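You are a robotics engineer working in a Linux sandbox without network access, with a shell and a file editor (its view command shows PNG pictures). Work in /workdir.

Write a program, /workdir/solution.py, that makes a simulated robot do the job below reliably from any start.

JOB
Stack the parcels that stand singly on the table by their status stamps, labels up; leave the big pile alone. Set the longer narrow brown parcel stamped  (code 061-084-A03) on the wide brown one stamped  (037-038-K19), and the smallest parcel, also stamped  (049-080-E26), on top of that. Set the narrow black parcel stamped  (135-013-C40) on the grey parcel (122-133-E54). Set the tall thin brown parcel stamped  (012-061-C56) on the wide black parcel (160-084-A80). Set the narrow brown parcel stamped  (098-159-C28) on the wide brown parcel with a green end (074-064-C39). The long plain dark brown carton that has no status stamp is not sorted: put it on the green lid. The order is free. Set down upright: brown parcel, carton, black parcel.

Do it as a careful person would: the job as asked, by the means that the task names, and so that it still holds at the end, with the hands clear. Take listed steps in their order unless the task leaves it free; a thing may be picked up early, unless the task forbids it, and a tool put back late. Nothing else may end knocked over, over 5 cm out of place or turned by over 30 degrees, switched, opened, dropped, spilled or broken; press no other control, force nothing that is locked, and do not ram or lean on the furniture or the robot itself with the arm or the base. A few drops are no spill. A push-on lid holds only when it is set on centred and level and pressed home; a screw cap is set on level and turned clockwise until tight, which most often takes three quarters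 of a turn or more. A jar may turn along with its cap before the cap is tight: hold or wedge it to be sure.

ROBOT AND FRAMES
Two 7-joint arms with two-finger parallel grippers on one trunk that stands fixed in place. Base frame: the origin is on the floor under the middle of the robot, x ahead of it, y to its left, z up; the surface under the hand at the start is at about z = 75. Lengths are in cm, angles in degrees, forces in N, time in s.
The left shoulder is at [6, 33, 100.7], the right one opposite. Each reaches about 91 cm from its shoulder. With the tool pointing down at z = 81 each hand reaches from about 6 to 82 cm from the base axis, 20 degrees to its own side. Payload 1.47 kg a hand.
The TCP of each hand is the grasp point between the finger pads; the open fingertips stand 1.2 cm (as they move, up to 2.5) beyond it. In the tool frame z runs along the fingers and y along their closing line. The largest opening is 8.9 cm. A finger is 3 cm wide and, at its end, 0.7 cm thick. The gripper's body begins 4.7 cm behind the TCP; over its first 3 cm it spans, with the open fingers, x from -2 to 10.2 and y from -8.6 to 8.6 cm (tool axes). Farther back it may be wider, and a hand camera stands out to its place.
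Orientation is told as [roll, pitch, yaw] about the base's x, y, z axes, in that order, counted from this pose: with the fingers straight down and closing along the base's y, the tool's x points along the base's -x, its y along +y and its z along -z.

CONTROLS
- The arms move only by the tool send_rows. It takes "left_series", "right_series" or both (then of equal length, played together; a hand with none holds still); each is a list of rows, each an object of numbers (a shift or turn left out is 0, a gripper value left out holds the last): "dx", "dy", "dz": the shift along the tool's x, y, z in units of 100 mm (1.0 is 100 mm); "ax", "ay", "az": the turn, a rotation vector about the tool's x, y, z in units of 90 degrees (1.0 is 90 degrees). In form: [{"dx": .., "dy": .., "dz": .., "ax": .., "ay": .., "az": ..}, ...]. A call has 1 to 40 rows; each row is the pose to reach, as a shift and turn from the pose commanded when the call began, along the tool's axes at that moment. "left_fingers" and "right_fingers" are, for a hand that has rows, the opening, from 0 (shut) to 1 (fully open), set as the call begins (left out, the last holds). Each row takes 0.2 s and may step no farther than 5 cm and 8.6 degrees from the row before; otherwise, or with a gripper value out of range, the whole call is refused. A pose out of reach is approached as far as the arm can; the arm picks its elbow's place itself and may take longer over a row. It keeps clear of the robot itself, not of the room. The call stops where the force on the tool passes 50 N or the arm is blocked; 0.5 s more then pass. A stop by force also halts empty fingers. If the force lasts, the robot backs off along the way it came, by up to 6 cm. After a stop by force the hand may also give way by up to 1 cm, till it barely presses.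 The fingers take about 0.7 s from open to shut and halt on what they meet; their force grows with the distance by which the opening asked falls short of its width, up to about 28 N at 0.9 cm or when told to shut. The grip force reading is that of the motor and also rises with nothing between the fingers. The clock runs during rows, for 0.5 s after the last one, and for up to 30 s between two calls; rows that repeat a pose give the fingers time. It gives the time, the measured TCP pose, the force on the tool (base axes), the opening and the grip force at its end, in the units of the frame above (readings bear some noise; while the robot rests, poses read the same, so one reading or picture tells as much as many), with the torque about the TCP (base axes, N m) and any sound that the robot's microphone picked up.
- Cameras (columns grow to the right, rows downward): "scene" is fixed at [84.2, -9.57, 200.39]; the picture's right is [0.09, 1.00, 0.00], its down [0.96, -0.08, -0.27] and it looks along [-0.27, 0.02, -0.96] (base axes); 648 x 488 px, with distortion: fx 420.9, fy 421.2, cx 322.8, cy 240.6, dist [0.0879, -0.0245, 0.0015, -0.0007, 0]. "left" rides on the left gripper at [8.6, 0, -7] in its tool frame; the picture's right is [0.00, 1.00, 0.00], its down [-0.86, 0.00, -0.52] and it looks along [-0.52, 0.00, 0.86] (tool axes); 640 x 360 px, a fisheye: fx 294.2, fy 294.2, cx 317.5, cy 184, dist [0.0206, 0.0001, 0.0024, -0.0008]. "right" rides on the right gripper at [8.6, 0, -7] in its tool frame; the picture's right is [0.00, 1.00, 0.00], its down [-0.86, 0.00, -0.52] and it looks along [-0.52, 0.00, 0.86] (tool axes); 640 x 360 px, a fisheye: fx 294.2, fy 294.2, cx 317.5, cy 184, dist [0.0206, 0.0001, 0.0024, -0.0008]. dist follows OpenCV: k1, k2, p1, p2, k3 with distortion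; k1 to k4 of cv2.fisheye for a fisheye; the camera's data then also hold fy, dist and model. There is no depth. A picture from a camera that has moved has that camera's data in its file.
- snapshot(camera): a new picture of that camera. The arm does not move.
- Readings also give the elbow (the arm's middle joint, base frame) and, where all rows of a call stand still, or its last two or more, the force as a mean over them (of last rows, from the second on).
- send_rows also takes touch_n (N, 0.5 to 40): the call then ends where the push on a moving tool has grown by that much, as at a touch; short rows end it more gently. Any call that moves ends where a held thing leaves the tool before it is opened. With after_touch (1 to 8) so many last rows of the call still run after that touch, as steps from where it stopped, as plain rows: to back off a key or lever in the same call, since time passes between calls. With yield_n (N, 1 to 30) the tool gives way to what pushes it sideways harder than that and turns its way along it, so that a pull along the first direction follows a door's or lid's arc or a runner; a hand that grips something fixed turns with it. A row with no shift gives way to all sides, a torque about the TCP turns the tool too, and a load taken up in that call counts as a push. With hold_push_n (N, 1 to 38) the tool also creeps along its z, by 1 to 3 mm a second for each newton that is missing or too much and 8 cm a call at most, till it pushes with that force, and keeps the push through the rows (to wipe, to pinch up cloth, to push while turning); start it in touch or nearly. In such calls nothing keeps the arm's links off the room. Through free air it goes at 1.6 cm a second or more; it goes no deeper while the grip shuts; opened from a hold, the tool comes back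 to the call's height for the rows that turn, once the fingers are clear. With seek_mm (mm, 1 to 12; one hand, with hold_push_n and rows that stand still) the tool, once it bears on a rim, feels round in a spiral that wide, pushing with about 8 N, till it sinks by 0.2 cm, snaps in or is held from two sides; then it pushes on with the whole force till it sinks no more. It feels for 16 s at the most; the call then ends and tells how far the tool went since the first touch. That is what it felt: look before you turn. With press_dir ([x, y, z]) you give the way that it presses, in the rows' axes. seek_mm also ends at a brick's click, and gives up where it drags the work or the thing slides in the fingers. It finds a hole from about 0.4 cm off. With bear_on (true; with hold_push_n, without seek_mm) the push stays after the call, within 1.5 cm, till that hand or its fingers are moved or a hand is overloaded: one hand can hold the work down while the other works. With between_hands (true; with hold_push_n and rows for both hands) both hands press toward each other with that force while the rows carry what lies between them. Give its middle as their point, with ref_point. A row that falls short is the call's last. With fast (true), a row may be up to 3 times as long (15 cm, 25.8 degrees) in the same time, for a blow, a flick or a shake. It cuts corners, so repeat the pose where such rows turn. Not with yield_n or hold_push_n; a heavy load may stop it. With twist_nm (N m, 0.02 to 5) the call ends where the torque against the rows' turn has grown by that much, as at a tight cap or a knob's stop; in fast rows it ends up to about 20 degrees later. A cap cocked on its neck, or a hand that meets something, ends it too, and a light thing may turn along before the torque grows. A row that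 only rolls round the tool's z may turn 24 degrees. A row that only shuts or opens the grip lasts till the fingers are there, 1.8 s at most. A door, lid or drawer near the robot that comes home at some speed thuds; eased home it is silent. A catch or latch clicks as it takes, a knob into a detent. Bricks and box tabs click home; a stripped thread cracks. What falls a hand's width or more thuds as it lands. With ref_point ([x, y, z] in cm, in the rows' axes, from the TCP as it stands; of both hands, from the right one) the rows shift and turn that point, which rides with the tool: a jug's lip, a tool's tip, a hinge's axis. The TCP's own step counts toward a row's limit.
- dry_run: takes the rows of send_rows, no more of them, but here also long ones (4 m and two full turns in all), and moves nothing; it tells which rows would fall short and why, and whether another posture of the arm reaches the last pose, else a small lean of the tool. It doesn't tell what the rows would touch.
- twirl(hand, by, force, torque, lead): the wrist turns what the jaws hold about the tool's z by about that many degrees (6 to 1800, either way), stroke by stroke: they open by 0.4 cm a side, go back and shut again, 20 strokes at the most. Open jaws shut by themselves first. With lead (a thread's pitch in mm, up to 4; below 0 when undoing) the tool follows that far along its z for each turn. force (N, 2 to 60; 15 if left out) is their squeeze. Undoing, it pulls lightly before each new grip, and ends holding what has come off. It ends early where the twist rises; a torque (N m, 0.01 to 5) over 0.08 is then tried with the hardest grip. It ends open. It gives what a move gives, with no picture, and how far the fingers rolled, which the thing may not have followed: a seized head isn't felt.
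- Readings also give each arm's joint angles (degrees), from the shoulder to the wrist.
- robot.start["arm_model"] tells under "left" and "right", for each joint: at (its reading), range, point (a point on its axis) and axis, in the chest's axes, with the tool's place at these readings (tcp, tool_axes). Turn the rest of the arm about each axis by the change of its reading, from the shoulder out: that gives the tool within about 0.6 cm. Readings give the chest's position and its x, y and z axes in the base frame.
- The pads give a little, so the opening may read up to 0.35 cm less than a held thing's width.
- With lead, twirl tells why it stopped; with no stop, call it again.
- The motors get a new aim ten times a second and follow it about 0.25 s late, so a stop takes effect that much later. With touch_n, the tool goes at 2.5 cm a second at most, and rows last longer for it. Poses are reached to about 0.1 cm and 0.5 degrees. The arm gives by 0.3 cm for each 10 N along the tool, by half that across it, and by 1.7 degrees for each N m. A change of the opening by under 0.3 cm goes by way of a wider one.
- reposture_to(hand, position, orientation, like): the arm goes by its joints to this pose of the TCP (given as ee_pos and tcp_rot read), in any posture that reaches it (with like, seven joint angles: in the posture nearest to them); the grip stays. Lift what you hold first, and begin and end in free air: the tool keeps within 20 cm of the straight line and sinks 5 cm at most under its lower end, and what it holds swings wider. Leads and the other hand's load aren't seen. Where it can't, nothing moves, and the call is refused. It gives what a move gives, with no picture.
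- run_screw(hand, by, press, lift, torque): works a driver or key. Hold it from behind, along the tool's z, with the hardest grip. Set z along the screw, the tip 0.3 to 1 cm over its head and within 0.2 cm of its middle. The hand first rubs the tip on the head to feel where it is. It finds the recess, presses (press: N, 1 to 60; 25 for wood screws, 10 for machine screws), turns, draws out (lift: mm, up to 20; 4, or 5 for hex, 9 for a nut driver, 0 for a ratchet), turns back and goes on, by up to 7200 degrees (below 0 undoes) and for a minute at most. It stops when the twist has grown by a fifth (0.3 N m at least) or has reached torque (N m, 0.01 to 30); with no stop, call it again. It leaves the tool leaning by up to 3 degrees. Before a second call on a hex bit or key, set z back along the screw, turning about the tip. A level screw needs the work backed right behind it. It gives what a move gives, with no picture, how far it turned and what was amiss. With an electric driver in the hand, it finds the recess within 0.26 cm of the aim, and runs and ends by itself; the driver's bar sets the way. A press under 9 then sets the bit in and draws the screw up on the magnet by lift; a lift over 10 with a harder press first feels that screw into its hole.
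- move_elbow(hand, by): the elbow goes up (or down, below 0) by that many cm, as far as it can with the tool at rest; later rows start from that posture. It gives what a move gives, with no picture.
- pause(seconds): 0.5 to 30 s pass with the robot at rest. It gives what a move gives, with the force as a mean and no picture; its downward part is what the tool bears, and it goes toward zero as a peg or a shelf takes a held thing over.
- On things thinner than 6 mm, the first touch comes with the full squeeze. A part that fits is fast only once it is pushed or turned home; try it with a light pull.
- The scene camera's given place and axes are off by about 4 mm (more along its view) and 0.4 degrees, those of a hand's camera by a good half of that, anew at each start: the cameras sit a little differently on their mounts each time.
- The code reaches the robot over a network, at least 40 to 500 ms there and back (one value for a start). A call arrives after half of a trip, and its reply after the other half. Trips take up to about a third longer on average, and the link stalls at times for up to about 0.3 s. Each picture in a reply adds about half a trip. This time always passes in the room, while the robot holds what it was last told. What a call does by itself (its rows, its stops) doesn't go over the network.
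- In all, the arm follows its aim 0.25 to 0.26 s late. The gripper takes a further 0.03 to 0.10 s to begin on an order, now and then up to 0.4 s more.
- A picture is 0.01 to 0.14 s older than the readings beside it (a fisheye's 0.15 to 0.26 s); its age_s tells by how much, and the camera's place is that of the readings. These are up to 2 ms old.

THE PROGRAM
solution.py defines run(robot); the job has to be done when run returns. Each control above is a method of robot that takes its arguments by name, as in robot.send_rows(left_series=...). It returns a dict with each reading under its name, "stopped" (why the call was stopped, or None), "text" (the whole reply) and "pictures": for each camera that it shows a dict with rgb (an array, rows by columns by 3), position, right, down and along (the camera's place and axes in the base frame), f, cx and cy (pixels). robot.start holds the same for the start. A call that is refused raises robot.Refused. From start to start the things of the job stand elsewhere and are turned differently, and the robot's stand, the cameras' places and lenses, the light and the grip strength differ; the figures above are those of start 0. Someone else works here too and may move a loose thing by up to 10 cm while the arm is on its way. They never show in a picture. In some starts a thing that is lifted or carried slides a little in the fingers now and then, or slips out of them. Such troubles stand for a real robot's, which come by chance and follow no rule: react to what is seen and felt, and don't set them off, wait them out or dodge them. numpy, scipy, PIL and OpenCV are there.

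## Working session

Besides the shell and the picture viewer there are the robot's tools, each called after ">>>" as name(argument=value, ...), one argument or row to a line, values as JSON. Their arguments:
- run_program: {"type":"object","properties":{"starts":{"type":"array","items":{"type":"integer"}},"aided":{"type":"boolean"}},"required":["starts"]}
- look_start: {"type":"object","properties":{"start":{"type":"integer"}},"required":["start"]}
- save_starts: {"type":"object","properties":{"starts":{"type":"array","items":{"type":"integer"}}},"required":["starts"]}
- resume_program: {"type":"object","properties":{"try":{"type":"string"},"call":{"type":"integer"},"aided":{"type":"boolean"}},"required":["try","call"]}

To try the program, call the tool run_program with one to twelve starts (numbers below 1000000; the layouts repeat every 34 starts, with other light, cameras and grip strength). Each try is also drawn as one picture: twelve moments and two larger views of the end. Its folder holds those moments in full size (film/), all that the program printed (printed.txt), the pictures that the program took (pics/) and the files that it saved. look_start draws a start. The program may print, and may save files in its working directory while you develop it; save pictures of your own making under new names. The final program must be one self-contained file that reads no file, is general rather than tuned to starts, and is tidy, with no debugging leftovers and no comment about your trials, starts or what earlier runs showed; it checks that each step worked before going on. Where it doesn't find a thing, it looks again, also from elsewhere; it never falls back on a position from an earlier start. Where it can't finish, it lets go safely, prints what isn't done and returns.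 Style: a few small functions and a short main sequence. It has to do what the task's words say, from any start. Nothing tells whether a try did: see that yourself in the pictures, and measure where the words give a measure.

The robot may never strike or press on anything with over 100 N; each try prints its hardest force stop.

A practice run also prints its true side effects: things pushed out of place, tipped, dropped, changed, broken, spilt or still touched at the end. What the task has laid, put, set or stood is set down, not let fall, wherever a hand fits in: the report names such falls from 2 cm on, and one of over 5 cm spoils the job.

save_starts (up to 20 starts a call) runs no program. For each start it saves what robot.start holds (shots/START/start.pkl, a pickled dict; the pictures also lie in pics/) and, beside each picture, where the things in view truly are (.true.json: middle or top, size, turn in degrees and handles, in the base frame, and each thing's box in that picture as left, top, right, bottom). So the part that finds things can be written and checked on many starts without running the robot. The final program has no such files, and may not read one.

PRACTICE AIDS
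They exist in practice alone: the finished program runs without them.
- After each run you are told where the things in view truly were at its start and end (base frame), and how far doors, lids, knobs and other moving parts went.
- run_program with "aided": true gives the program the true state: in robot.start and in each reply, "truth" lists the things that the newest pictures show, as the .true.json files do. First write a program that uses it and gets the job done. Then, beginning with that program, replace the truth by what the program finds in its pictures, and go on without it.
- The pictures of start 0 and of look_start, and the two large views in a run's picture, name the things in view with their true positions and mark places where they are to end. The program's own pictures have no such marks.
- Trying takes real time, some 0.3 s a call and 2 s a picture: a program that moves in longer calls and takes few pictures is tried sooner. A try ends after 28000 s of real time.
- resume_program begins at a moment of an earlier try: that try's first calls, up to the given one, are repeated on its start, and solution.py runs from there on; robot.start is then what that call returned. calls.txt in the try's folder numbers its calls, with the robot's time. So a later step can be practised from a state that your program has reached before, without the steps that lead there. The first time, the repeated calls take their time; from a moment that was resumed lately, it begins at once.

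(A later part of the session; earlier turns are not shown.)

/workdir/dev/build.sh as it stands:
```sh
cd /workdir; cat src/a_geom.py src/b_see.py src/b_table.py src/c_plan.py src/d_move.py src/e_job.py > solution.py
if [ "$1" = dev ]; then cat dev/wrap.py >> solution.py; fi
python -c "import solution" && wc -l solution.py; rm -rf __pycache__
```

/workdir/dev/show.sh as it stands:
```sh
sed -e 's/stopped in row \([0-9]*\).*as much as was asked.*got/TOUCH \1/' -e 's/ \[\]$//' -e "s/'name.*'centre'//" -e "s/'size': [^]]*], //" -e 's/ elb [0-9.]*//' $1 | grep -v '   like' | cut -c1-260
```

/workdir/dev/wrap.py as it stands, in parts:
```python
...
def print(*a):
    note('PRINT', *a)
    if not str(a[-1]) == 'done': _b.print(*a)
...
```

>>> run_program(
  starts=[27,28,29,30,31,32,33],
  aided=false,
)

```text
start 27: the program ran to its end; ended at 280 s after 120 calls; force stops 0; side effects: none; picture: runs/024_start27/film.png
truly, at the start (base frame, cm): parcel middle [56.8, -6.9, 78.7], turned -157.0 degrees; parcel middle [85.0, 5.6, 79.0], turned 81.0 degrees; parcel middle [40.7, 15.3, 79.0], turned -78.0 degrees; small carton middle [29.2, -30.0, 78.7], turned -22.0 degrees; storage bin lid middle [93.6, -23.5, 75.8], turned 87.0 degrees; parcel middle [35.3, -14.6, 79.5], turned 36.0 degrees; parcel middle [54.9, -34.1, 79.8], turned 97.0 degrees; parcel middle [36.9, 0.7, 82.2], turned 22.0 degrees; parcel middle [58.5, 11.5, 80.0], turned 55.0 degrees; parcel middle [39.7, 41.1, 78.7], turned 89.0 degrees; parcel middle [60.0, 31.5, 79.4], turned 0.0 degrees
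truly, at the end (base frame, cm): parcel middle [84.3, 5.3, 86.7], turned 150.0 degrees; parcel middle [85.0, 5.6, 79.0], turned 81.0 degrees; parcel middle [83.5, 5.1, 94.5], turned -30.0 degrees; small carton middle [89.8, -24.0, 80.4], turned 178.0 degrees; storage bin lid middle [93.6, -23.5, 75.8], turned 87.0 degrees; parcel middle [54.3, -34.0, 89.2], turned -83.0 degrees; parcel middle [54.9, -34.1, 79.8], turned 97.0 degrees; parcel middle [58.1, 11.0, 92.2], turned 55.0 degrees; parcel middle [58.5, 11.5, 80.0], turned 55.0 degrees; parcel middle [59.4, 31.6, 87.6], turned 0.0 degrees; parcel middle [60.0, 31.5, 79.4], turned 0.0 degrees
A03 on K19: done
E26 on A03: done
carton on lid: done
C28 on C39: done
C40 on E54: done
C56 on A80: done

start 28: the program ran to its end; ended at 447 s after 171 calls; force stops 0; side effects: none; picture: runs/024_start28/film.png
truly, at the start (base frame, cm): parcel middle [61.0, -14.7, 78.7], turned -164.0 degrees; parcel middle [89.8, -3.2, 79.0], turned 23.0 degrees; parcel middle [46.3, 6.7, 79.0], turned -79.0 degrees; small carton middle [35.2, -36.9, 78.7], turned 10.0 degrees; storage bin lid middle [89.2, -35.3, 75.8], turned 6.0 degrees; parcel middle [41.3, -20.9, 79.5], turned -108.0 degrees; parcel middle [60.7, -32.2, 79.8], turned -151.0 degrees; parcel middle [42.0, -7.0, 82.2], turned 0.0 degrees; parcel middle [65.0, 0.0, 80.0], turned 0.0 degrees; parcel middle [38.4, 26.4, 78.7], turned 141.0 degrees; parcel middle [69.5, 23.9, 79.4], turned -19.0 degrees
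truly, at the end (base frame, cm): parcel middle [88.8, -3.8, 86.7], turned 166.0 degrees; parcel middle [89.8, -3.2, 79.0], turned 23.0 degrees; parcel middle [87.7, -4.1, 94.5], turned -13.0 degrees; small carton middle [88.2, -35.3, 80.4], turned 148.0 degrees; storage bin lid middle [89.2, -35.3, 75.8], turned 6.0 degrees; parcel middle [60.0, -32.6, 89.2], turned -151.0 degrees; parcel middle [60.7, -32.2, 79.8], turned -151.0 degrees; parcel middle [64.0, -0.4, 92.2], turned -1.0 degrees; parcel middle [65.0, 0.0, 80.0], turned 0.0 degrees; parcel middle [68.6, 23.9, 87.6], turned 161.0 degrees; parcel middle [69.5, 23.9, 79.4], turned -19.0 degrees
A03: the way is out of reach
A03: the way is out of reach
A03: the hand's camera does not show it
A03 on K19: done
E26 on A03: done
carton on lid: done
C28 on C39: done
C40 on E54: done
C56 on A80: done

start 29: the program ran to its end; ended at 356 s after 137 calls; force stops 0; side effects: none; picture: runs/024_start29/film.png
truly, at the start (base frame, cm): parcel middle [60.4, -3.9, 78.7], turned -68.0 degrees; parcel middle [85.2, 17.0, 79.0], turned 126.0 degrees; parcel middle [35.0, 23.0, 79.0], turned 168.0 degrees; small carton middle [57.0, -39.9, 78.7], turned 149.0 degrees; storage bin lid middle [93.2, -26.4, 75.8], turned 163.0 degrees; parcel middle [40.2, -6.9, 79.5], turned 11.0 degrees; parcel middle [58.2, -22.3, 79.8], turned 22.0 degrees; parcel middle [42.2, 9.6, 82.2], turned -159.0 degrees; parcel middle [67.4, 18.9, 80.0], turned 96.0 degrees; parcel middle [41.5, 47.6, 78.7], turned -80.0 degrees; parcel middle [65.1, 35.6, 79.4], turned 179.0 degrees
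truly, at the end (base frame, cm): parcel middle [85.6, 16.7, 86.7], turned -32.0 degrees; parcel middle [85.2, 17.0, 79.0], turned 126.0 degrees; parcel middle [86.0, 16.5, 94.5], turned 148.0 degrees; small carton middle [90.6, -27.0, 80.4], turned -175.0 degrees; storage bin lid middle [93.2, -26.4, 75.8], turned 163.0 degrees; parcel middle [58.2, -22.7, 89.2], turned 22.0 degrees; parcel middle [58.2, -22.3, 79.8], turned 22.0 degrees; parcel middle [67.7, 18.7, 92.2], turned 95.0 degrees; parcel middle [67.4, 18.9, 80.0], turned 96.0 degrees; parcel middle [65.7, 35.2, 87.6], turned 180.0 degrees; parcel middle [65.1, 35.6, 79.4], turned 179.0 degrees
A03 on K19: done
E26 on A03: done
carton on lid: done
C28 on C39: done
C40 on E54: done
C56 on A80: done

start 30: the program ran to its end; ended at 360 s after 146 calls; force stops 0; side effects: none; picture: runs/024_start30/film.png
truly, at the start (base frame, cm): parcel middle [56.0, -7.7, 78.7], turned -174.0 degrees; parcel middle [82.4, 4.1, 79.0], turned 149.0 degrees; parcel middle [37.9, 16.1, 79.0], turned 170.0 degrees; small carton middle [36.3, -36.2, 78.7], turned 64.0 degrees; storage bin lid middle [88.4, -35.5, 75.8], turned 3.0 degrees; parcel middle [28.4, -15.5, 79.5], turned -3.0 degrees; parcel middle [57.3, -29.7, 79.8], turned -77.0 degrees; parcel middle [32.7, 1.3, 82.2], turned -93.0 degrees; parcel middle [60.0, 5.7, 80.0], turned 0.0 degrees; parcel middle [34.7, 30.1, 78.7], turned 0.0 degrees; parcel middle [65.5, 24.3, 79.4], turned -41.0 degrees
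truly, at the end (base frame, cm): parcel middle [82.7, 3.9, 86.7], turned 149.0 degrees; parcel middle [82.4, 4.1, 79.0], turned 149.0 degrees; parcel middle [82.5, 3.6, 94.5], turned -30.0 degrees; small carton middle [88.5, -35.6, 80.4], turned -21.0 degrees; storage bin lid middle [88.4, -35.5, 75.8], turned 3.0 degrees; parcel middle [57.3, -29.8, 89.2], turned -77.0 degrees; parcel middle [57.3, -29.7, 79.8], turned -77.0 degrees; parcel middle [59.9, 5.4, 92.2], turned 0.0 degrees; parcel middle [60.0, 5.7, 80.0], turned 0.0 degrees; parcel middle [65.7, 24.2, 87.6], turned -40.0 degrees; parcel middle [65.5, 24.3, 79.4], turned -41.0 degrees; parcel middle [60.1, 67.2, 114.4], turned -97.0 degrees
carton: it is not where it was
A03 on K19: done
E26 on A03: done
carton on lid: done
C28 on C39: done
C40 on E54: done
C56 on A80: done

start 31: the program ran to its end; ended at 464 s after 188 calls; force stops 0; side effects: none; picture: runs/024_start31/film.png
truly, at the start (base frame, cm): parcel middle [57.7, -10.8, 78.7], turned -65.0 degrees; parcel middle [89.7, 1.3, 79.0], turned -143.0 degrees; parcel middle [37.4, 16.0, 79.0], turned 88.0 degrees; small carton middle [45.5, -37.3, 78.7], turned -92.0 degrees; storage bin lid middle [92.4, -39.3, 75.8], turned -161.0 degrees; parcel middle [41.1, -17.0, 79.5], turned 0.0 degrees; parcel middle [61.6, -39.0, 79.8], turned -133.0 degrees; parcel middle [39.1, -4.0, 82.2], turned 4.0 degrees; parcel middle [64.1, 6.0, 80.0], turned 0.0 degrees; parcel middle [48.1, 34.1, 78.7], turned 81.0 degrees; parcel middle [63.5, 24.0, 79.4], turned -22.0 degrees
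truly, at the end (base frame, cm): parcel middle [89.8, 1.9, 86.7], turned -142.0 degrees; parcel middle [89.7, 1.3, 79.0], turned -143.0 degrees; parcel middle [88.7, 1.9, 94.5], turned 39.0 degrees; small carton middle [89.6, -39.0, 80.4], turned -4.0 degrees; storage bin lid middle [92.4, -39.3, 75.8], turned -161.0 degrees; parcel middle [61.6, -38.9, 89.2], turned 47.0 degrees; parcel middle [61.6, -39.0, 79.8], turned -133.0 degrees; parcel middle [63.6, 6.1, 92.2], turned 0.0 degrees; parcel middle [64.1, 6.0, 80.0], turned 0.0 degrees; parcel middle [63.1, 24.3, 87.6], turned -22.0 degrees; parcel middle [63.5, 24.0, 79.4], turned -22.0 degrees
E26: it slipped
C40: it slipped
A03 on K19: done
E26 on A03: done
carton on lid: done
C28 on C39: done
C40 on E54: done
C56 on A80: done

start 32: the program ran to its end; ended at 292 s after 127 calls; force stops 0; side effects: none; picture: runs/024_start32/film.png
truly, at the start (base frame, cm): parcel middle [56.8, -9.9, 78.7], turned 83.0 degrees; parcel middle [79.0, 3.0, 79.0], turned -90.0 degrees; parcel middle [40.0, 17.9, 79.0], turned -167.0 degrees; small carton middle [26.1, -35.4, 78.7], turned 102.0 degrees; storage bin lid middle [92.0, -28.5, 75.8], turned -19.0 degrees; parcel middle [27.8, -16.7, 79.5], turned -171.0 degrees; parcel middle [57.4, -28.2, 79.8], turned 154.0 degrees; parcel middle [28.4, 0.9, 82.2], turned -147.0 degrees; parcel middle [60.0, 6.0, 80.0], turned 0.0 degrees; parcel middle [37.9, 40.9, 78.7], turned -13.0 degrees; parcel middle [66.5, 28.1, 79.4], turned -130.0 degrees
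truly, at the end (base frame, cm): parcel middle [79.1, 2.9, 86.7], turned 177.0 degrees; parcel middle [79.0, 3.0, 79.0], turned -90.0 degrees; parcel middle [79.3, 2.6, 94.5], turned 177.0 degrees; small carton middle [92.3, -28.8, 80.4], turned 3.0 degrees; storage bin lid middle [92.0, -28.5, 75.8], turned -19.0 degrees; parcel middle [57.3, -28.2, 89.2], turned 153.0 degrees; parcel middle [57.4, -28.2, 79.8], turned 154.0 degrees; parcel middle [60.2, 6.0, 92.2], turned 179.0 degrees; parcel middle [60.0, 6.0, 80.0], turned 0.0 degrees; parcel middle [66.9, 27.8, 87.6], turned 50.0 degrees; parcel middle [66.5, 28.1, 79.4], turned -130.0 degrees
C28: it is not where it was
A03 on K19: done
E26 on A03: done
carton on lid: done
C28 on C39: done
C40 on E54: done
C56 on A80: done

start 33: the program ran to its end; ended at 319 s after 141 calls; force stops 0; side effects: none; picture: runs/024_start33/film.png
truly, at the start (base frame, cm): parcel middle [57.3, -12.5, 78.7], turned 127.0 degrees; parcel middle [80.3, 4.2, 79.0], turned -114.0 degrees; parcel middle [44.2, 19.9, 79.0], turned -89.0 degrees; small carton middle [36.5, -26.3, 78.7], turned 6.0 degrees; storage bin lid middle [96.2, -23.6, 75.8], turned 85.0 degrees; parcel middle [37.0, -14.0, 79.5], turned 0.0 degrees; parcel middle [58.3, -35.6, 79.8], turned 147.0 degrees; parcel middle [27.9, 1.5, 82.2], turned -37.0 degrees; parcel middle [59.8, 11.4, 80.0], turned 64.0 degrees; parcel middle [28.0, 35.2, 78.7], turned 47.0 degrees; parcel middle [61.1, 30.2, 79.4], turned -175.0 degrees
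truly, at the end (base frame, cm): parcel middle [80.2, 4.2, 86.7], turned 168.0 degrees; parcel middle [80.3, 4.2, 79.0], turned -114.0 degrees; parcel middle [80.0, 4.0, 94.5], turned -12.0 degrees; small carton middle [93.2, -23.9, 80.4], turned -5.0 degrees; storage bin lid middle [96.2, -23.6, 75.8], turned 85.0 degrees; parcel middle [58.4, -35.8, 89.2], turned -34.0 degrees; parcel middle [58.3, -35.6, 79.8], turned 147.0 degrees; parcel middle [59.7, 11.1, 92.2], turned 64.0 degrees; parcel middle [59.8, 11.4, 80.0], turned 64.0 degrees; parcel middle [61.1, 29.9, 87.6], turned 6.0 degrees; parcel middle [61.1, 30.2, 79.4], turned -175.0 degrees
A03 on K19: done
E26 on A03: done
carton on lid: done
C28 on C39: done
C40 on E54: done
C56 on A80: done
```

View /workdir/runs/024_start28/film.png

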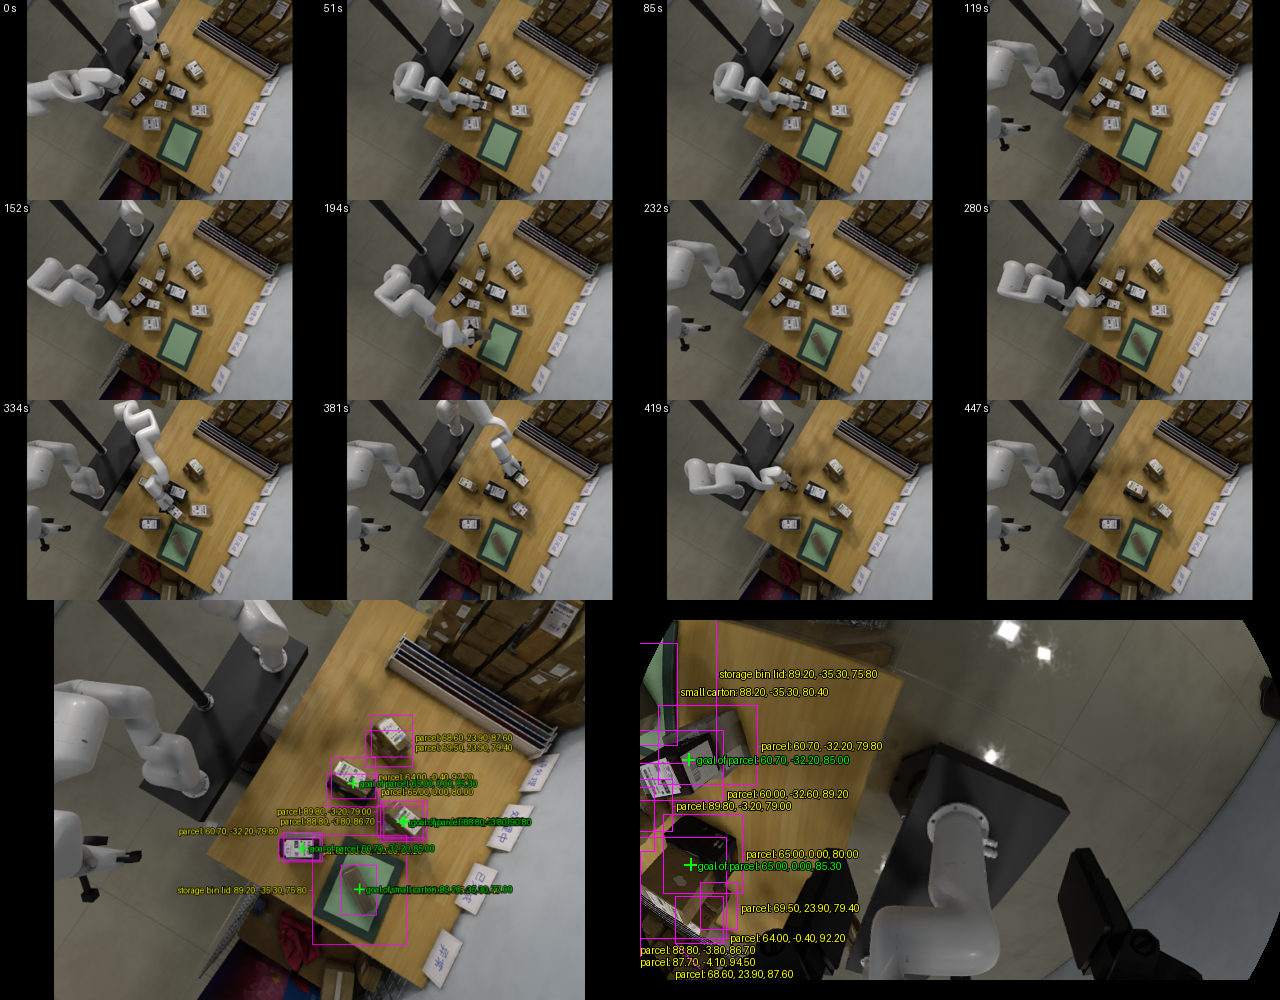

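```bash
cd /workdir; bash dev/build.sh dev
```

```text
1009 solution.py
```

>>> run_program(
  starts=[28],
  aided=true,
)

```text
start 28: the program ran to its end; ended at 545 s after 205 calls; force stops 0; side effects: none; picture: runs/025_start28/film.png
truly, at the start (base frame, cm): parcel middle [61.0, -14.7, 78.7], turned -164.0 degrees; parcel middle [89.8, -3.2, 79.0], turned 23.0 degrees; parcel middle [46.3, 6.7, 79.0], turned -79.0 degrees; small carton middle [35.2, -36.9, 78.7], turned 10.0 degrees; storage bin lid middle [89.2, -35.3, 75.8], turned 6.0 degrees; parcel middle [41.3, -20.9, 79.5], turned -108.0 degrees; parcel middle [60.7, -32.2, 79.8], turned -151.0 degrees; parcel middle [42.0, -7.0, 82.2], turned 0.0 degrees; parcel middle [65.0, 0.0, 80.0], turned 0.0 degrees; parcel middle [38.4, 26.4, 78.7], turned 141.0 degrees; parcel middle [69.5, 23.9, 79.4], turned -19.0 degrees
truly, at the end (base frame, cm): parcel middle [88.0, -4.0, 86.7], turned -156.0 degrees; parcel middle [89.8, -3.2, 79.0], turned 23.0 degrees; parcel middle [87.1, -4.4, 94.5], turned 24.0 degrees; small carton middle [88.3, -35.4, 80.4], turned -1.0 degrees; storage bin lid middle [89.2, -35.3, 75.8], turned 6.0 degrees; parcel middle [59.9, -32.4, 89.2], turned 29.0 degrees; parcel middle [60.7, -32.2, 79.8], turned -151.0 degrees; parcel middle [64.1, -0.5, 92.2], turned -1.0 degrees; parcel middle [65.0, 0.0, 80.0], turned 0.0 degrees; parcel middle [68.6, 23.7, 87.6], turned 161.0 degrees; parcel middle [69.5, 23.9, 79.4], turned -19.0 degrees
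A03: the way is out of reach
A03: the way is out of reach
E26: it slipped
E26: it is not where it was
```

```bash
cd /workdir; d=$(ls -d runs/*_start28 | tail -1); bash dev/show.sh $d/log.txt | sed -e 's/ F \[[^]]*\]//' | grep -E 'PLAN A03|DRY|A03: |look (left|right).*A03|^fingers' | head -22 | cut -c1-230; cp dev/final_v2.py solution.py
```

```text
PLAN A03 K19 right cost 9.3 lean 46 [1.5 0.  2.4] from [ 60.4 -15.   78.8] to [88.  -4.  86.8]
  look right 0.1s A03:92/0.2
  look right 0.3s A03:74/0.3
fingers t46 r [59.65, -15.14, 81.27] err 0.00 0.0 gap 7.24 q [-137, -30, 151, 139, -17, -34, 25] 
DRY right hand would fall short: row 14, 15, 16, 17, 18, 19, 20, 21, 22 (row 14: the arm is stretched; short by 0.7 cm and 0.0 degrees; another posture of the arm reaches the last pose)
PRINT A03: the way is out of reach
fingers t50 r [59.65, -15.14, 81.27] err 0.00 0.0 gap 8.92 q [-137, -30, 151, 139, -17, -34, 25] 
PLAN A03 K19 right cost 13.1 lean 46 [1.5 0.  2.4] from [ 60.4 -15.1  78.8] to [88.  -4.  86.8]
  look right 0.1s A03:93/0.2
  look right 0.3s A03:75/0.3
fingers t78 r [59.82, -15.17, 81.28] err 0.00 0.0 gap 7.2 q [-138, -30, 152, 138, -18, -34, 25] 
DRY right hand would fall short: row 14, 15, 16, 17, 18, 19, 20, 21, 22 (row 14: the arm is stretched; short by 0.6 cm and 0.0 degrees; another posture of the arm reaches the last pose)
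PRINT A03: the way is out of reach
fingers t83 r [59.82, -15.17, 81.28] err 0.00 0.0 gap 8.83 q [-138, -30, 152, 138, -18, -34, 25] 
PLAN A03 K19 right cost 16.7 lean 40 [3. 0. 2.] from [ 60.4 -15.1  78.8] to [88.  -4.  86.8]
  look right 0.1s A03:91/0.2
  look right 0.3s A03:79/0.2
fingers t110 r [58.38, -15.68, 80.75] err 0.00 0.0 gap 7.2 q [-22, 27, 35, 123, -129, 9, 114] 
fingers t132 r [85.33, -5.09, 88.75] err 0.00 0.0 gap 8.84 q [0, 68, 39, 51, -48, 32, 14] 
fingers t156 r [46.02, 8.07, 81.24] err 0.00 0.0 gap 6.82 q [82, 65, -48, 63, 11, 90, 123] 
fingers t164 r [45.74, 7.38, 92.16] err 0.00 0.0 gap 8.88 q [82, 57, -51, 59, 7, 100, 119] 
fingers t213 l [48.05, 12.97, 79.49] err 0.00 0.0 gap 6.85 q [26, 15, 0, 129, 0, 35, -53] 
```

```bash
cd /workdir; bash dev/show.sh runs/025_start28/log.txt | sed -e 's/ F \[[^]]*\]//' | awk '/PLAN A03/{c++} c==1' | grep -E '^(swing|follow)' | head -4 | cut -c1-140; python - <<'E'
import glob,re,collections
# where does the shoulder first flip, over all recent logs
c=collections.Counter(); 
for d in sorted(glob.glob('runs/*/log.txt')):
    if d<'runs/014': continue
    was={'l':False,'r':False}
    for l in open(d).read().split('\n'):
        m=re.match(r'(swing|follow) t\d+ (\w) .*? gap (\S+) q \[(.*?)\]',l)
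        if not m: continue
        q=[int(v) for v in m.group(4).split(',')]; f=abs(q[2])>100
        if f and not was[m.group(2)]: c[(m.group(1),'empty' if float(m.group(3))>8.5 else 'load',int(d.split('start')[1].split('/')[0])%34)]+=1
        was[m.group(2)]=f
print(dict(c))
E
```

```text
swing t34 r [58.96, -15.46, 112.0] err 0.04 0.2 gap 8.87 q [-25, -18, 41, 126, 24, 23, -14] 
follow t37 r [58.95, -15.38, 92.13] err 0.10 0.3 gap 8.87 q [-125, -8, 140, 142, -15, -15, 18] 
follow t40 r [59.79, -15.35, 86.1] err 0.16 0.3 gap 8.87 q [-135, -21, 148, 140, -21, -26, 26] 
follow t44 r [59.67, -15.12, 81.28] err 0.16 0.4 gap 8.87 q [-137, -30, 151, 139, -17, -34, 25] 
{('follow', 'load', 1): 2, ('follow', 'load', 18): 2, ('follow', 'load', 13): 1, ('follow', 'empty', 28): 2}
```

```bash
cd /workdir; md5sum solution.py
```

```text
8f30208d1b588eec4fada2218bf8de6c  solution.py
```

>>> run_program(
  starts=[239,240,241,242,243,244,245,246,247,248,250,251],
  aided=false,
)

```text
start 239: the program ran to its end; ended at 276 s after 119 calls; force stops 0; side effects: none; picture: runs/026_start239/film.png
truly, at the start (base frame, cm): parcel middle [55.1, -19.8, 78.7], turned 51.0 degrees; parcel middle [79.0, -3.1, 79.0], turned -90.0 degrees; parcel middle [41.6, 12.0, 79.0], turned 32.0 degrees; small carton middle [35.2, -47.5, 78.7], turned 102.0 degrees; storage bin lid middle [96.1, -46.5, 75.8], turned -42.0 degrees; parcel middle [36.6, -21.6, 79.5], turned 171.0 degrees; parcel middle [53.9, -48.4, 79.8], turned -159.0 degrees; parcel middle [30.0, -5.4, 82.2], turned 32.0 degrees; parcel middle [60.0, -0.1, 80.0], turned 0.0 degrees; parcel middle [27.7, 22.9, 78.7], turned 93.0 degrees; parcel middle [62.3, 16.7, 79.4], turned 167.0 degrees
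truly, at the end (base frame, cm): parcel middle [78.3, -3.5, 86.7], turned 52.0 degrees; parcel middle [79.0, -3.1, 79.0], turned -90.0 degrees; parcel middle [76.5, -4.3, 94.5], turned 53.0 degrees; small carton middle [92.9, -45.9, 80.4], turned -9.0 degrees; storage bin lid middle [96.1, -46.5, 75.8], turned -42.0 degrees; parcel middle [53.5, -48.6, 89.2], turned -159.0 degrees; parcel middle [53.9, -48.4, 79.8], turned -159.0 degrees; parcel middle [59.5, -0.4, 92.2], turned 0.0 degrees; parcel middle [60.0, -0.1, 80.0], turned 0.0 degrees; parcel middle [61.7, 16.2, 87.6], turned -12.0 degrees; parcel middle [62.3, 16.7, 79.4], turned 167.0 degrees; parcel middle [60.1, 62.2, 114.4], turned -97.0 degrees
A03 on K19: done
E26 on A03: done
carton on lid: done
C28 on C39: done
C40 on E54: done
C56 on A80: done

start 240: the program ran to its end; ended at 310 s after 139 calls; force stops 0; side effects: none; picture: runs/026_start240/film.png
truly, at the start (base frame, cm): parcel middle [48.3, -13.0, 78.7], turned 0.0 degrees; parcel middle [76.2, 2.5, 79.0], turned 71.0 degrees; parcel middle [26.5, 15.3, 79.0], turned -169.0 degrees; small carton middle [40.0, -46.1, 78.7], turned -162.0 degrees; storage bin lid middle [78.0, -28.9, 75.8], turned 81.0 degrees; parcel middle [30.9, -23.7, 79.5], turned 114.0 degrees; parcel middle [49.2, -26.0, 79.8], turned 179.0 degrees; parcel middle [28.3, -3.4, 82.2], turned 59.0 degrees; parcel middle [57.8, 8.3, 80.0], turned -88.0 degrees; parcel middle [34.7, 31.6, 78.7], turned -123.0 degrees; parcel middle [53.3, 30.0, 79.4], turned -116.0 degrees
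truly, at the end (base frame, cm): parcel middle [75.6, 2.6, 86.7], turned -34.0 degrees; parcel middle [76.2, 2.5, 79.0], turned 71.0 degrees; parcel middle [75.2, 2.8, 94.5], turned -33.0 degrees; small carton middle [78.2, -28.9, 80.4], turned 171.0 degrees; storage bin lid middle [78.0, -28.9, 75.8], turned 81.0 degrees; parcel middle [48.8, -26.1, 89.2], turned 179.0 degrees; parcel middle [49.2, -26.0, 79.8], turned 179.0 degrees; parcel middle [57.3, 8.7, 92.2], turned 92.0 degrees; parcel middle [57.8, 8.3, 80.0], turned -88.0 degrees; parcel middle [52.8, 29.5, 87.6], turned -116.0 degrees; parcel middle [53.3, 30.0, 79.4], turned -116.0 degrees
A03 on K19: done
E26 on A03: done
carton on lid: done
C28 on C39: done
C40 on E54: done
C56 on A80: done

start 241: the program ran to its end; ended at 262 s after 118 calls; force stops 0; side effects: none; picture: runs/026_start241/film.png
truly, at the start (base frame, cm): parcel middle [55.4, -14.3, 78.7], turned -46.0 degrees; parcel middle [83.9, -0.3, 79.0], turned -158.0 degrees; parcel middle [37.3, 12.5, 79.0], turned 134.0 degrees; small carton middle [30.6, -41.1, 78.7], turned -113.0 degrees; storage bin lid middle [91.4, -34.7, 75.8], turned 13.0 degrees; parcel middle [30.3, -19.9, 79.5], turned -173.0 degrees; parcel middle [58.5, -44.0, 79.8], turned 124.0 degrees; parcel middle [36.4, -4.2, 82.2], turned 9.0 degrees; parcel middle [61.3, 5.2, 80.0], turned -165.0 degrees; parcel middle [38.6, 35.7, 78.7], turned 33.0 degrees; parcel middle [60.0, 22.0, 79.4], turned 0.0 degrees
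truly, at the end (base frame, cm): parcel middle [84.0, -0.1, 86.7], turned -159.0 degrees; parcel middle [83.9, -0.3, 79.0], turned -158.0 degrees; parcel middle [83.2, -0.4, 94.5], turned -158.0 degrees; small carton middle [91.8, -34.9, 80.4], turned -2.0 degrees; storage bin lid middle [91.4, -34.7, 75.8], turned 13.0 degrees; parcel middle [58.3, -44.1, 89.2], turned 124.0 degrees; parcel middle [58.5, -44.0, 79.8], turned 124.0 degrees; parcel middle [61.2, 5.4, 92.2], turned 15.0 degrees; parcel middle [61.3, 5.2, 80.0], turned -165.0 degrees; parcel middle [59.6, 22.4, 87.6], turned 0.0 degrees; parcel middle [60.0, 22.0, 79.4], turned 0.0 degrees
A03 on K19: done
E26 on A03: done
carton on lid: done
C28 on C39: done
C40 on E54: done
C56 on A80: done

start 242: the program ran to its end; ended at 310 s after 119 calls; force stops 0; side effects: none; picture: runs/026_start242/film.png
truly, at the start (base frame, cm): parcel middle [49.3, -18.0, 78.7], turned 0.0 degrees; parcel middle [77.9, -4.0, 79.0], turned 173.0 degrees; parcel middle [31.4, 15.5, 79.0], turned -139.0 degrees; small carton middle [31.2, -55.3, 78.7], turned -175.0 degrees; storage bin lid middle [79.3, -43.4, 75.8], turned -84.0 degrees; parcel middle [30.1, -24.8, 79.5], turned 58.0 degrees; parcel middle [49.3, -33.7, 79.8], turned 82.0 degrees; parcel middle [28.2, -6.2, 82.2], turned 169.0 degrees; parcel middle [51.4, 2.5, 80.0], turned -108.0 degrees; parcel middle [33.0, 33.0, 78.7], turned 4.0 degrees; parcel middle [52.3, 22.0, 79.4], turned 0.0 degrees
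truly, at the end (base frame, cm): parcel middle [77.6, -3.7, 86.7], turned 174.0 degrees; parcel middle [77.9, -4.0, 79.0], turned 173.0 degrees; parcel middle [77.1, -3.6, 94.5], turned 175.0 degrees; small carton middle [79.3, -42.9, 80.4], turned -171.0 degrees; storage bin lid middle [79.3, -43.4, 75.8], turned -84.0 degrees; parcel middle [49.3, -33.7, 89.2], turned 82.0 degrees; parcel middle [49.3, -33.7, 79.8], turned 82.0 degrees; parcel middle [51.1, 2.7, 92.2], turned -107.0 degrees; parcel middle [51.4, 2.5, 80.0], turned -108.0 degrees; parcel middle [51.7, 22.1, 87.6], turned 1.0 degrees; parcel middle [52.3, 22.0, 79.4], turned 0.0 degrees
A03 on K19: done
E26 on A03: done
carton on lid: done
C28 on C39: done
C40 on E54: done
C56 on A80: done

start 243: the program ran to its end; ended at 411 s after 176 calls; force stops 0; side effects: none; picture: runs/026_start243/film.png
truly, at the start (base frame, cm): parcel middle [64.8, -3.0, 78.7], turned 0.0 degrees; parcel middle [88.7, 14.1, 79.0], turned 150.0 degrees; parcel middle [36.4, 24.8, 79.0], turned -11.0 degrees; small carton middle [39.9, -36.6, 78.7], turned -18.0 degrees; storage bin lid middle [92.2, -21.0, 75.8], turned -6.0 degrees; parcel middle [38.7, -5.6, 79.5], turned 148.0 degrees; parcel middle [64.5, -18.0, 79.8], turned 137.0 degrees; parcel middle [48.5, 10.1, 82.2], turned -22.0 degrees; parcel middle [67.8, 16.0, 80.0], turned 0.0 degrees; parcel middle [43.9, 38.0, 78.7], turned -91.0 degrees; parcel middle [67.3, 31.7, 79.4], turned -11.0 degrees
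truly, at the end (base frame, cm): parcel middle [89.0, 14.4, 86.7], turned -29.0 degrees; parcel middle [88.7, 14.1, 79.0], turned 150.0 degrees; parcel middle [88.9, 14.8, 94.5], turned -29.0 degrees; small carton middle [89.6, -21.0, 80.4], turned 8.0 degrees; storage bin lid middle [92.2, -21.0, 75.8], turned -6.0 degrees; parcel middle [65.2, -18.0, 89.2], turned 137.0 degrees; parcel middle [64.5, -18.0, 79.8], turned 137.0 degrees; parcel middle [67.8, 16.0, 92.2], turned 1.0 degrees; parcel middle [67.8, 16.0, 80.0], turned 0.0 degrees; parcel middle [67.2, 32.0, 87.6], turned 170.0 degrees; parcel middle [67.3, 31.7, 79.4], turned -11.0 degrees
A03 on K19: done
E26 on A03: done
carton on lid: done
C28 on C39: done
C40 on E54: done
C56 on A80: done

start 244: the program ran to its end; ended at 354 s after 155 calls; force stops 0; side effects: none; picture: runs/026_start244/film.png
truly, at the start (base frame, cm): parcel middle [47.6, -13.0, 78.7], turned 0.0 degrees; parcel middle [75.7, 6.2, 79.0], turned 125.0 degrees; parcel middle [29.4, 16.4, 79.0], turned -11.0 degrees; small carton middle [43.3, -46.2, 78.7], turned 162.0 degrees; storage bin lid middle [87.6, -33.7, 75.8], turned 174.0 degrees; parcel middle [31.9, -25.0, 79.5], turned 90.0 degrees; parcel middle [47.6, -33.0, 79.8], turned 0.0 degrees; parcel middle [25.9, 1.4, 82.2], turned -68.0 degrees; parcel middle [49.3, 9.0, 80.0], turned 129.0 degrees; parcel middle [29.7, 29.8, 78.7], turned -27.0 degrees; parcel middle [50.6, 27.0, 79.4], turned 0.0 degrees
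truly, at the end (base frame, cm): parcel middle [76.5, 6.1, 86.7], turned -54.0 degrees; parcel middle [75.7, 6.2, 79.0], turned 125.0 degrees; parcel middle [76.9, 6.4, 94.5], turned 127.0 degrees; small carton middle [88.8, -33.6, 80.4], turned 180.0 degrees; storage bin lid middle [87.6, -33.7, 75.8], turned 174.0 degrees; parcel middle [48.3, -33.1, 89.2], turned 0.0 degrees; parcel middle [47.6, -33.0, 79.8], turned 0.0 degrees; parcel middle [49.9, 9.0, 92.2], turned -51.0 degrees; parcel middle [49.3, 9.0, 80.0], turned 129.0 degrees; parcel middle [50.9, 27.7, 87.6], turned -179.0 degrees; parcel middle [50.6, 27.0, 79.4], turned 0.0 degrees
C56: it slipped
A03 on K19: done
E26 on A03: done
carton on lid: done
C28 on C39: done
C40 on E54: done
C56 on A80: done

start 245: the program ran to its end; ended at 263 s after 119 calls; force stops 0; side effects: none; picture: runs/026_start245/film.png
truly, at the start (base frame, cm): parcel middle [54.1, -20.3, 78.7], turned 82.0 degrees; parcel middle [79.3, -1.9, 79.0], turned -92.0 degrees; parcel middle [35.3, 5.2, 79.0], turned 99.0 degrees; small carton middle [41.5, -43.1, 78.7], turned -94.0 degrees; storage bin lid middle [85.6, -36.2, 75.8], turned -96.0 degrees; parcel middle [42.0, -23.8, 79.5], turned -72.0 degrees; parcel middle [55.4, -42.9, 79.8], turned 111.0 degrees; parcel middle [28.7, -12.3, 82.2], turned 78.0 degrees; parcel middle [59.0, -0.2, 80.0], turned -36.0 degrees; parcel middle [33.3, 29.5, 78.7], turned -143.0 degrees; parcel middle [57.8, 25.7, 79.4], turned 77.0 degrees
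truly, at the end (base frame, cm): parcel middle [79.0, -1.7, 86.7], turned 134.0 degrees; parcel middle [79.3, -1.9, 79.0], turned -92.0 degrees; parcel middle [78.6, -1.5, 94.5], turned 135.0 degrees; small carton middle [85.7, -36.2, 80.4], turned 174.0 degrees; storage bin lid middle [85.6, -36.2, 75.8], turned -96.0 degrees; parcel middle [55.5, -43.0, 89.2], turned -70.0 degrees; parcel middle [55.4, -42.9, 79.8], turned 111.0 degrees; parcel middle [58.6, -0.2, 92.2], turned 145.0 degrees; parcel middle [59.0, -0.2, 80.0], turned -36.0 degrees; parcel middle [57.3, 25.6, 87.6], turned -103.0 degrees; parcel middle [57.8, 25.7, 79.4], turned 77.0 degrees
A03 on K19: done
E26 on A03: done
carton on lid: done
C28 on C39: done
C40 on E54: done
C56 on A80: done

start 246: the program ran to its end; ended at 291 s after 132 calls; force stops 0; side effects: none; picture: runs/026_start246/film.png
truly, at the start (base frame, cm): parcel middle [53.4, -18.0, 78.7], turned 0.0 degrees; parcel middle [77.2, -4.2, 79.0], turned 125.0 degrees; parcel middle [40.1, 18.1, 79.0], turned -6.0 degrees; small carton middle [37.3, -47.2, 78.7], turned -116.0 degrees; storage bin lid middle [89.1, -44.0, 75.8], turned 69.0 degrees; parcel middle [37.9, -25.0, 79.5], turned 78.0 degrees; parcel middle [54.3, -32.9, 79.8], turned -70.0 degrees; parcel middle [34.9, -6.5, 82.2], turned 61.0 degrees; parcel middle [58.1, 1.4, 80.0], turned -75.0 degrees; parcel middle [38.4, 30.1, 78.7], turned -164.0 degrees; parcel middle [68.3, 25.2, 79.4], turned -72.0 degrees
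truly, at the end (base frame, cm): parcel middle [77.3, -4.3, 86.7], turned -38.0 degrees; parcel middle [77.2, -4.2, 79.0], turned 125.0 degrees; parcel middle [77.4, -4.4, 94.5], turned -18.0 degrees; small carton middle [85.9, -43.8, 80.4], turned -21.0 degrees; storage bin lid middle [89.1, -44.0, 75.8], turned 69.0 degrees; parcel middle [54.2, -33.2, 89.2], turned -70.0 degrees; parcel middle [54.3, -32.9, 79.8], turned -70.0 degrees; parcel middle [58.0, 1.3, 92.2], turned 105.0 degrees; parcel middle [58.1, 1.4, 80.0], turned -75.0 degrees; parcel middle [68.5, 25.3, 87.6], turned 109.0 degrees; parcel middle [68.3, 25.2, 79.4], turned -72.0 degrees
carton: it slipped
A03 on K19: done
E26 on A03: done
carton on lid: done
C28 on C39: done
C40 on E54: done
C56 on A80: done

start 247: the program ran to its end; ended at 356 s after 167 calls; force stops 0; side effects: none; picture: runs/026_start247/film.png
truly, at the start (base frame, cm): parcel middle [57.0, -25.7, 78.7], turned 0.0 degrees; parcel middle [87.0, -10.5, 79.0], turned -11.0 degrees; parcel middle [42.8, 1.5, 79.0], turned 19.0 degrees; small carton middle [35.9, -56.2, 78.7], turned 71.0 degrees; storage bin lid middle [97.3, -57.1, 75.8], turned -70.0 degrees; parcel middle [37.9, -35.0, 79.5], turned -74.0 degrees; parcel middle [54.6, -41.4, 79.8], turned 56.0 degrees; parcel middle [33.9, -19.4, 82.2], turned 14.0 degrees; parcel middle [65.6, -4.7, 80.0], turned -156.0 degrees; parcel middle [38.1, 18.2, 78.7], turned 109.0 degrees; parcel middle [63.0, 12.1, 79.4], turned 171.0 degrees
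truly, at the end (base frame, cm): parcel middle [86.8, -10.9, 86.7], turned -11.0 degrees; parcel middle [87.0, -10.5, 79.0], turned -11.0 degrees; parcel middle [86.8, -11.2, 94.5], turned -11.0 degrees; small carton middle [91.5, -56.0, 80.4], turned -15.0 degrees; storage bin lid middle [97.3, -57.1, 75.8], turned -70.0 degrees; parcel middle [54.4, -41.7, 89.2], turned 55.0 degrees; parcel middle [54.6, -41.4, 79.8], turned 56.0 degrees; parcel middle [65.6, -4.7, 92.2], turned 25.0 degrees; parcel middle [65.6, -4.7, 80.0], turned -156.0 degrees; parcel middle [62.8, 11.9, 87.6], turned 171.0 degrees; parcel middle [63.0, 12.1, 79.4], turned 171.0 degrees; parcel middle [60.1, 52.2, 114.4], turned -97.0 degrees; parcel middle [60.9, 53.9, 105.4], turned -86.0 degrees
A03: it slipped
C28: it slipped
A03 on K19: done
E26 on A03: done
carton on lid: done
C28 on C39: done
C40 on E54: done
C56 on A80: done

start 248: the program ran to its end; ended at 376 s after 148 calls; force stops 0; side effects: none; picture: runs/026_start248/film.png
truly, at the start (base frame, cm): parcel middle [54.0, -2.0, 78.7], turned 13.0 degrees; parcel middle [81.9, 7.9, 79.0], turned -140.0 degrees; parcel middle [33.6, 19.0, 79.0], turned -154.0 degrees; small carton middle [41.7, -26.2, 78.7], turned -87.0 degrees; storage bin lid middle [85.7, -28.3, 75.8], turned 108.0 degrees; parcel middle [32.9, -12.0, 79.5], turned 0.0 degrees; parcel middle [53.7, -19.4, 79.8], turned -95.0 degrees; parcel middle [34.9, 3.2, 82.2], turned -68.0 degrees; parcel middle [55.9, 11.0, 80.0], turned 0.0 degrees; parcel middle [35.7, 38.7, 78.7], turned -73.0 degrees; parcel middle [63.5, 26.7, 79.4], turned 83.0 degrees
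truly, at the end (base frame, cm): parcel middle [81.5, 8.1, 86.7], turned 2.0 degrees; parcel middle [81.9, 7.9, 79.0], turned -140.0 degrees; parcel middle [81.4, 8.4, 94.5], turned 2.0 degrees; small carton middle [85.3, -28.1, 80.4], turned -161.0 degrees; storage bin lid middle [85.7, -28.3, 75.8], turned 108.0 degrees; parcel middle [53.6, -19.2, 89.2], turned -96.0 degrees; parcel middle [53.7, -19.4, 79.8], turned -95.0 degrees; parcel middle [55.9, 10.9, 92.2], turned 0.0 degrees; parcel middle [55.9, 11.0, 80.0], turned 0.0 degrees; parcel middle [63.2, 26.4, 87.6], turned 84.0 degrees; parcel middle [63.5, 26.7, 79.4], turned 83.0 degrees
A03: something else has been moved
A03 on K19: done
E26 on A03: done
carton on lid: done
C28 on C39: done
C40 on E54: done
C56 on A80: done

start 250: the program ran to its end; ended at 318 s after 126 calls; force stops 0; side effects: none; picture: runs/026_start250/film.png
truly, at the start (base frame, cm): parcel middle [48.9, 0.0, 78.7], turned 20.0 degrees; parcel middle [79.8, 14.0, 79.0], turned -124.0 degrees; parcel middle [33.9, 22.3, 79.0], turned -104.0 degrees; small carton middle [33.4, -40.0, 78.7], turned 90.0 degrees; storage bin lid middle [84.4, -28.0, 75.8], turned -46.0 degrees; parcel middle [30.9, -17.3, 79.5], turned -94.0 degrees; parcel middle [48.9, -28.6, 79.8], turned 130.0 degrees; parcel middle [30.4, 7.9, 82.2], turned -15.0 degrees; parcel middle [50.8, 16.0, 80.0], turned 0.0 degrees; parcel middle [27.8, 40.0, 78.7], turned 0.0 degrees; parcel middle [56.3, 32.2, 79.4], turned -113.0 degrees
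truly, at the end (base frame, cm): parcel middle [79.3, 14.4, 86.7], turned 6.0 degrees; parcel middle [79.8, 14.0, 79.0], turned -124.0 degrees; parcel middle [79.1, 14.7, 94.5], turned 7.0 degrees; small carton middle [84.3, -27.8, 80.4], turned 14.0 degrees; storage bin lid middle [84.4, -28.0, 75.8], turned -46.0 degrees; parcel middle [48.8, -28.5, 89.2], turned 130.0 degrees; parcel middle [48.9, -28.6, 79.8], turned 130.0 degrees; parcel middle [50.5, 15.8, 92.2], turned 1.0 degrees; parcel middle [50.8, 16.0, 80.0], turned 0.0 degrees; parcel middle [56.1, 32.4, 87.6], turned 68.0 degrees; parcel middle [56.3, 32.2, 79.4], turned -113.0 degrees
A03: it is not where it was
A03 on K19: done
E26 on A03: done
carton on lid: done
C28 on C39: done
C40 on E54: done
C56 on A80: done

start 251: the program ran to its end; ended at 394 s after 176 calls; force stops 0; side effects: none; picture: runs/026_start251/film.png
truly, at the start (base frame, cm): parcel middle [58.0, -13.4, 78.7], turned 72.0 degrees; parcel middle [89.7, 3.4, 79.0], turned 11.0 degrees; parcel middle [41.7, 18.0, 79.0], turned -51.0 degrees; small carton middle [33.0, -39.8, 78.7], turned -176.0 degrees; storage bin lid middle [88.9, -32.9, 75.8], turned 90.0 degrees; parcel middle [37.0, -15.6, 79.5], turned 0.0 degrees; parcel middle [57.2, -37.9, 79.8], turned -113.0 degrees; parcel middle [39.7, 0.9, 82.2], turned 32.0 degrees; parcel middle [66.5, 7.5, 80.0], turned 18.0 degrees; parcel middle [37.0, 31.4, 78.7], turned 0.0 degrees; parcel middle [64.3, 26.7, 79.4], turned 32.0 degrees
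truly, at the end (base frame, cm): parcel middle [89.6, 3.3, 86.7], turned -20.0 degrees; parcel middle [89.7, 3.4, 79.0], turned 11.0 degrees; parcel middle [89.6, 3.3, 94.5], turned 160.0 degrees; small carton middle [89.9, -33.2, 80.4], turned -180.0 degrees; storage bin lid middle [88.9, -32.9, 75.8], turned 90.0 degrees; parcel middle [57.4, -38.4, 89.2], turned 67.0 degrees; parcel middle [57.2, -37.9, 79.8], turned -113.0 degrees; parcel middle [66.5, 7.3, 92.2], turned 18.0 degrees; parcel middle [66.5, 7.5, 80.0], turned 18.0 degrees; parcel middle [64.1, 26.6, 87.6], turned 33.0 degrees; parcel middle [64.3, 26.7, 79.4], turned 32.0 degrees
A03 on K19: done
E26 on A03: done
carton on lid: done
C28 on C39: done
C40 on E54: done
C56 on A80: done
```

```bash
cd /workdir && md5sum solution.py dev/final_v2.py && wc -l solution.py && grep -nE "truth|open\(|pickle|imwrite|np\.load|np\.save|DEBUG" solution.py; python3 -c "import ast;ast.parse(open('solution.py').read());print('parses')"
```

```text
8f30208d1b588eec4fada2218bf8de6c  solution.py
8f30208d1b588eec4fada2218bf8de6c  dev/final_v2.py
943 solution.py
parses
```

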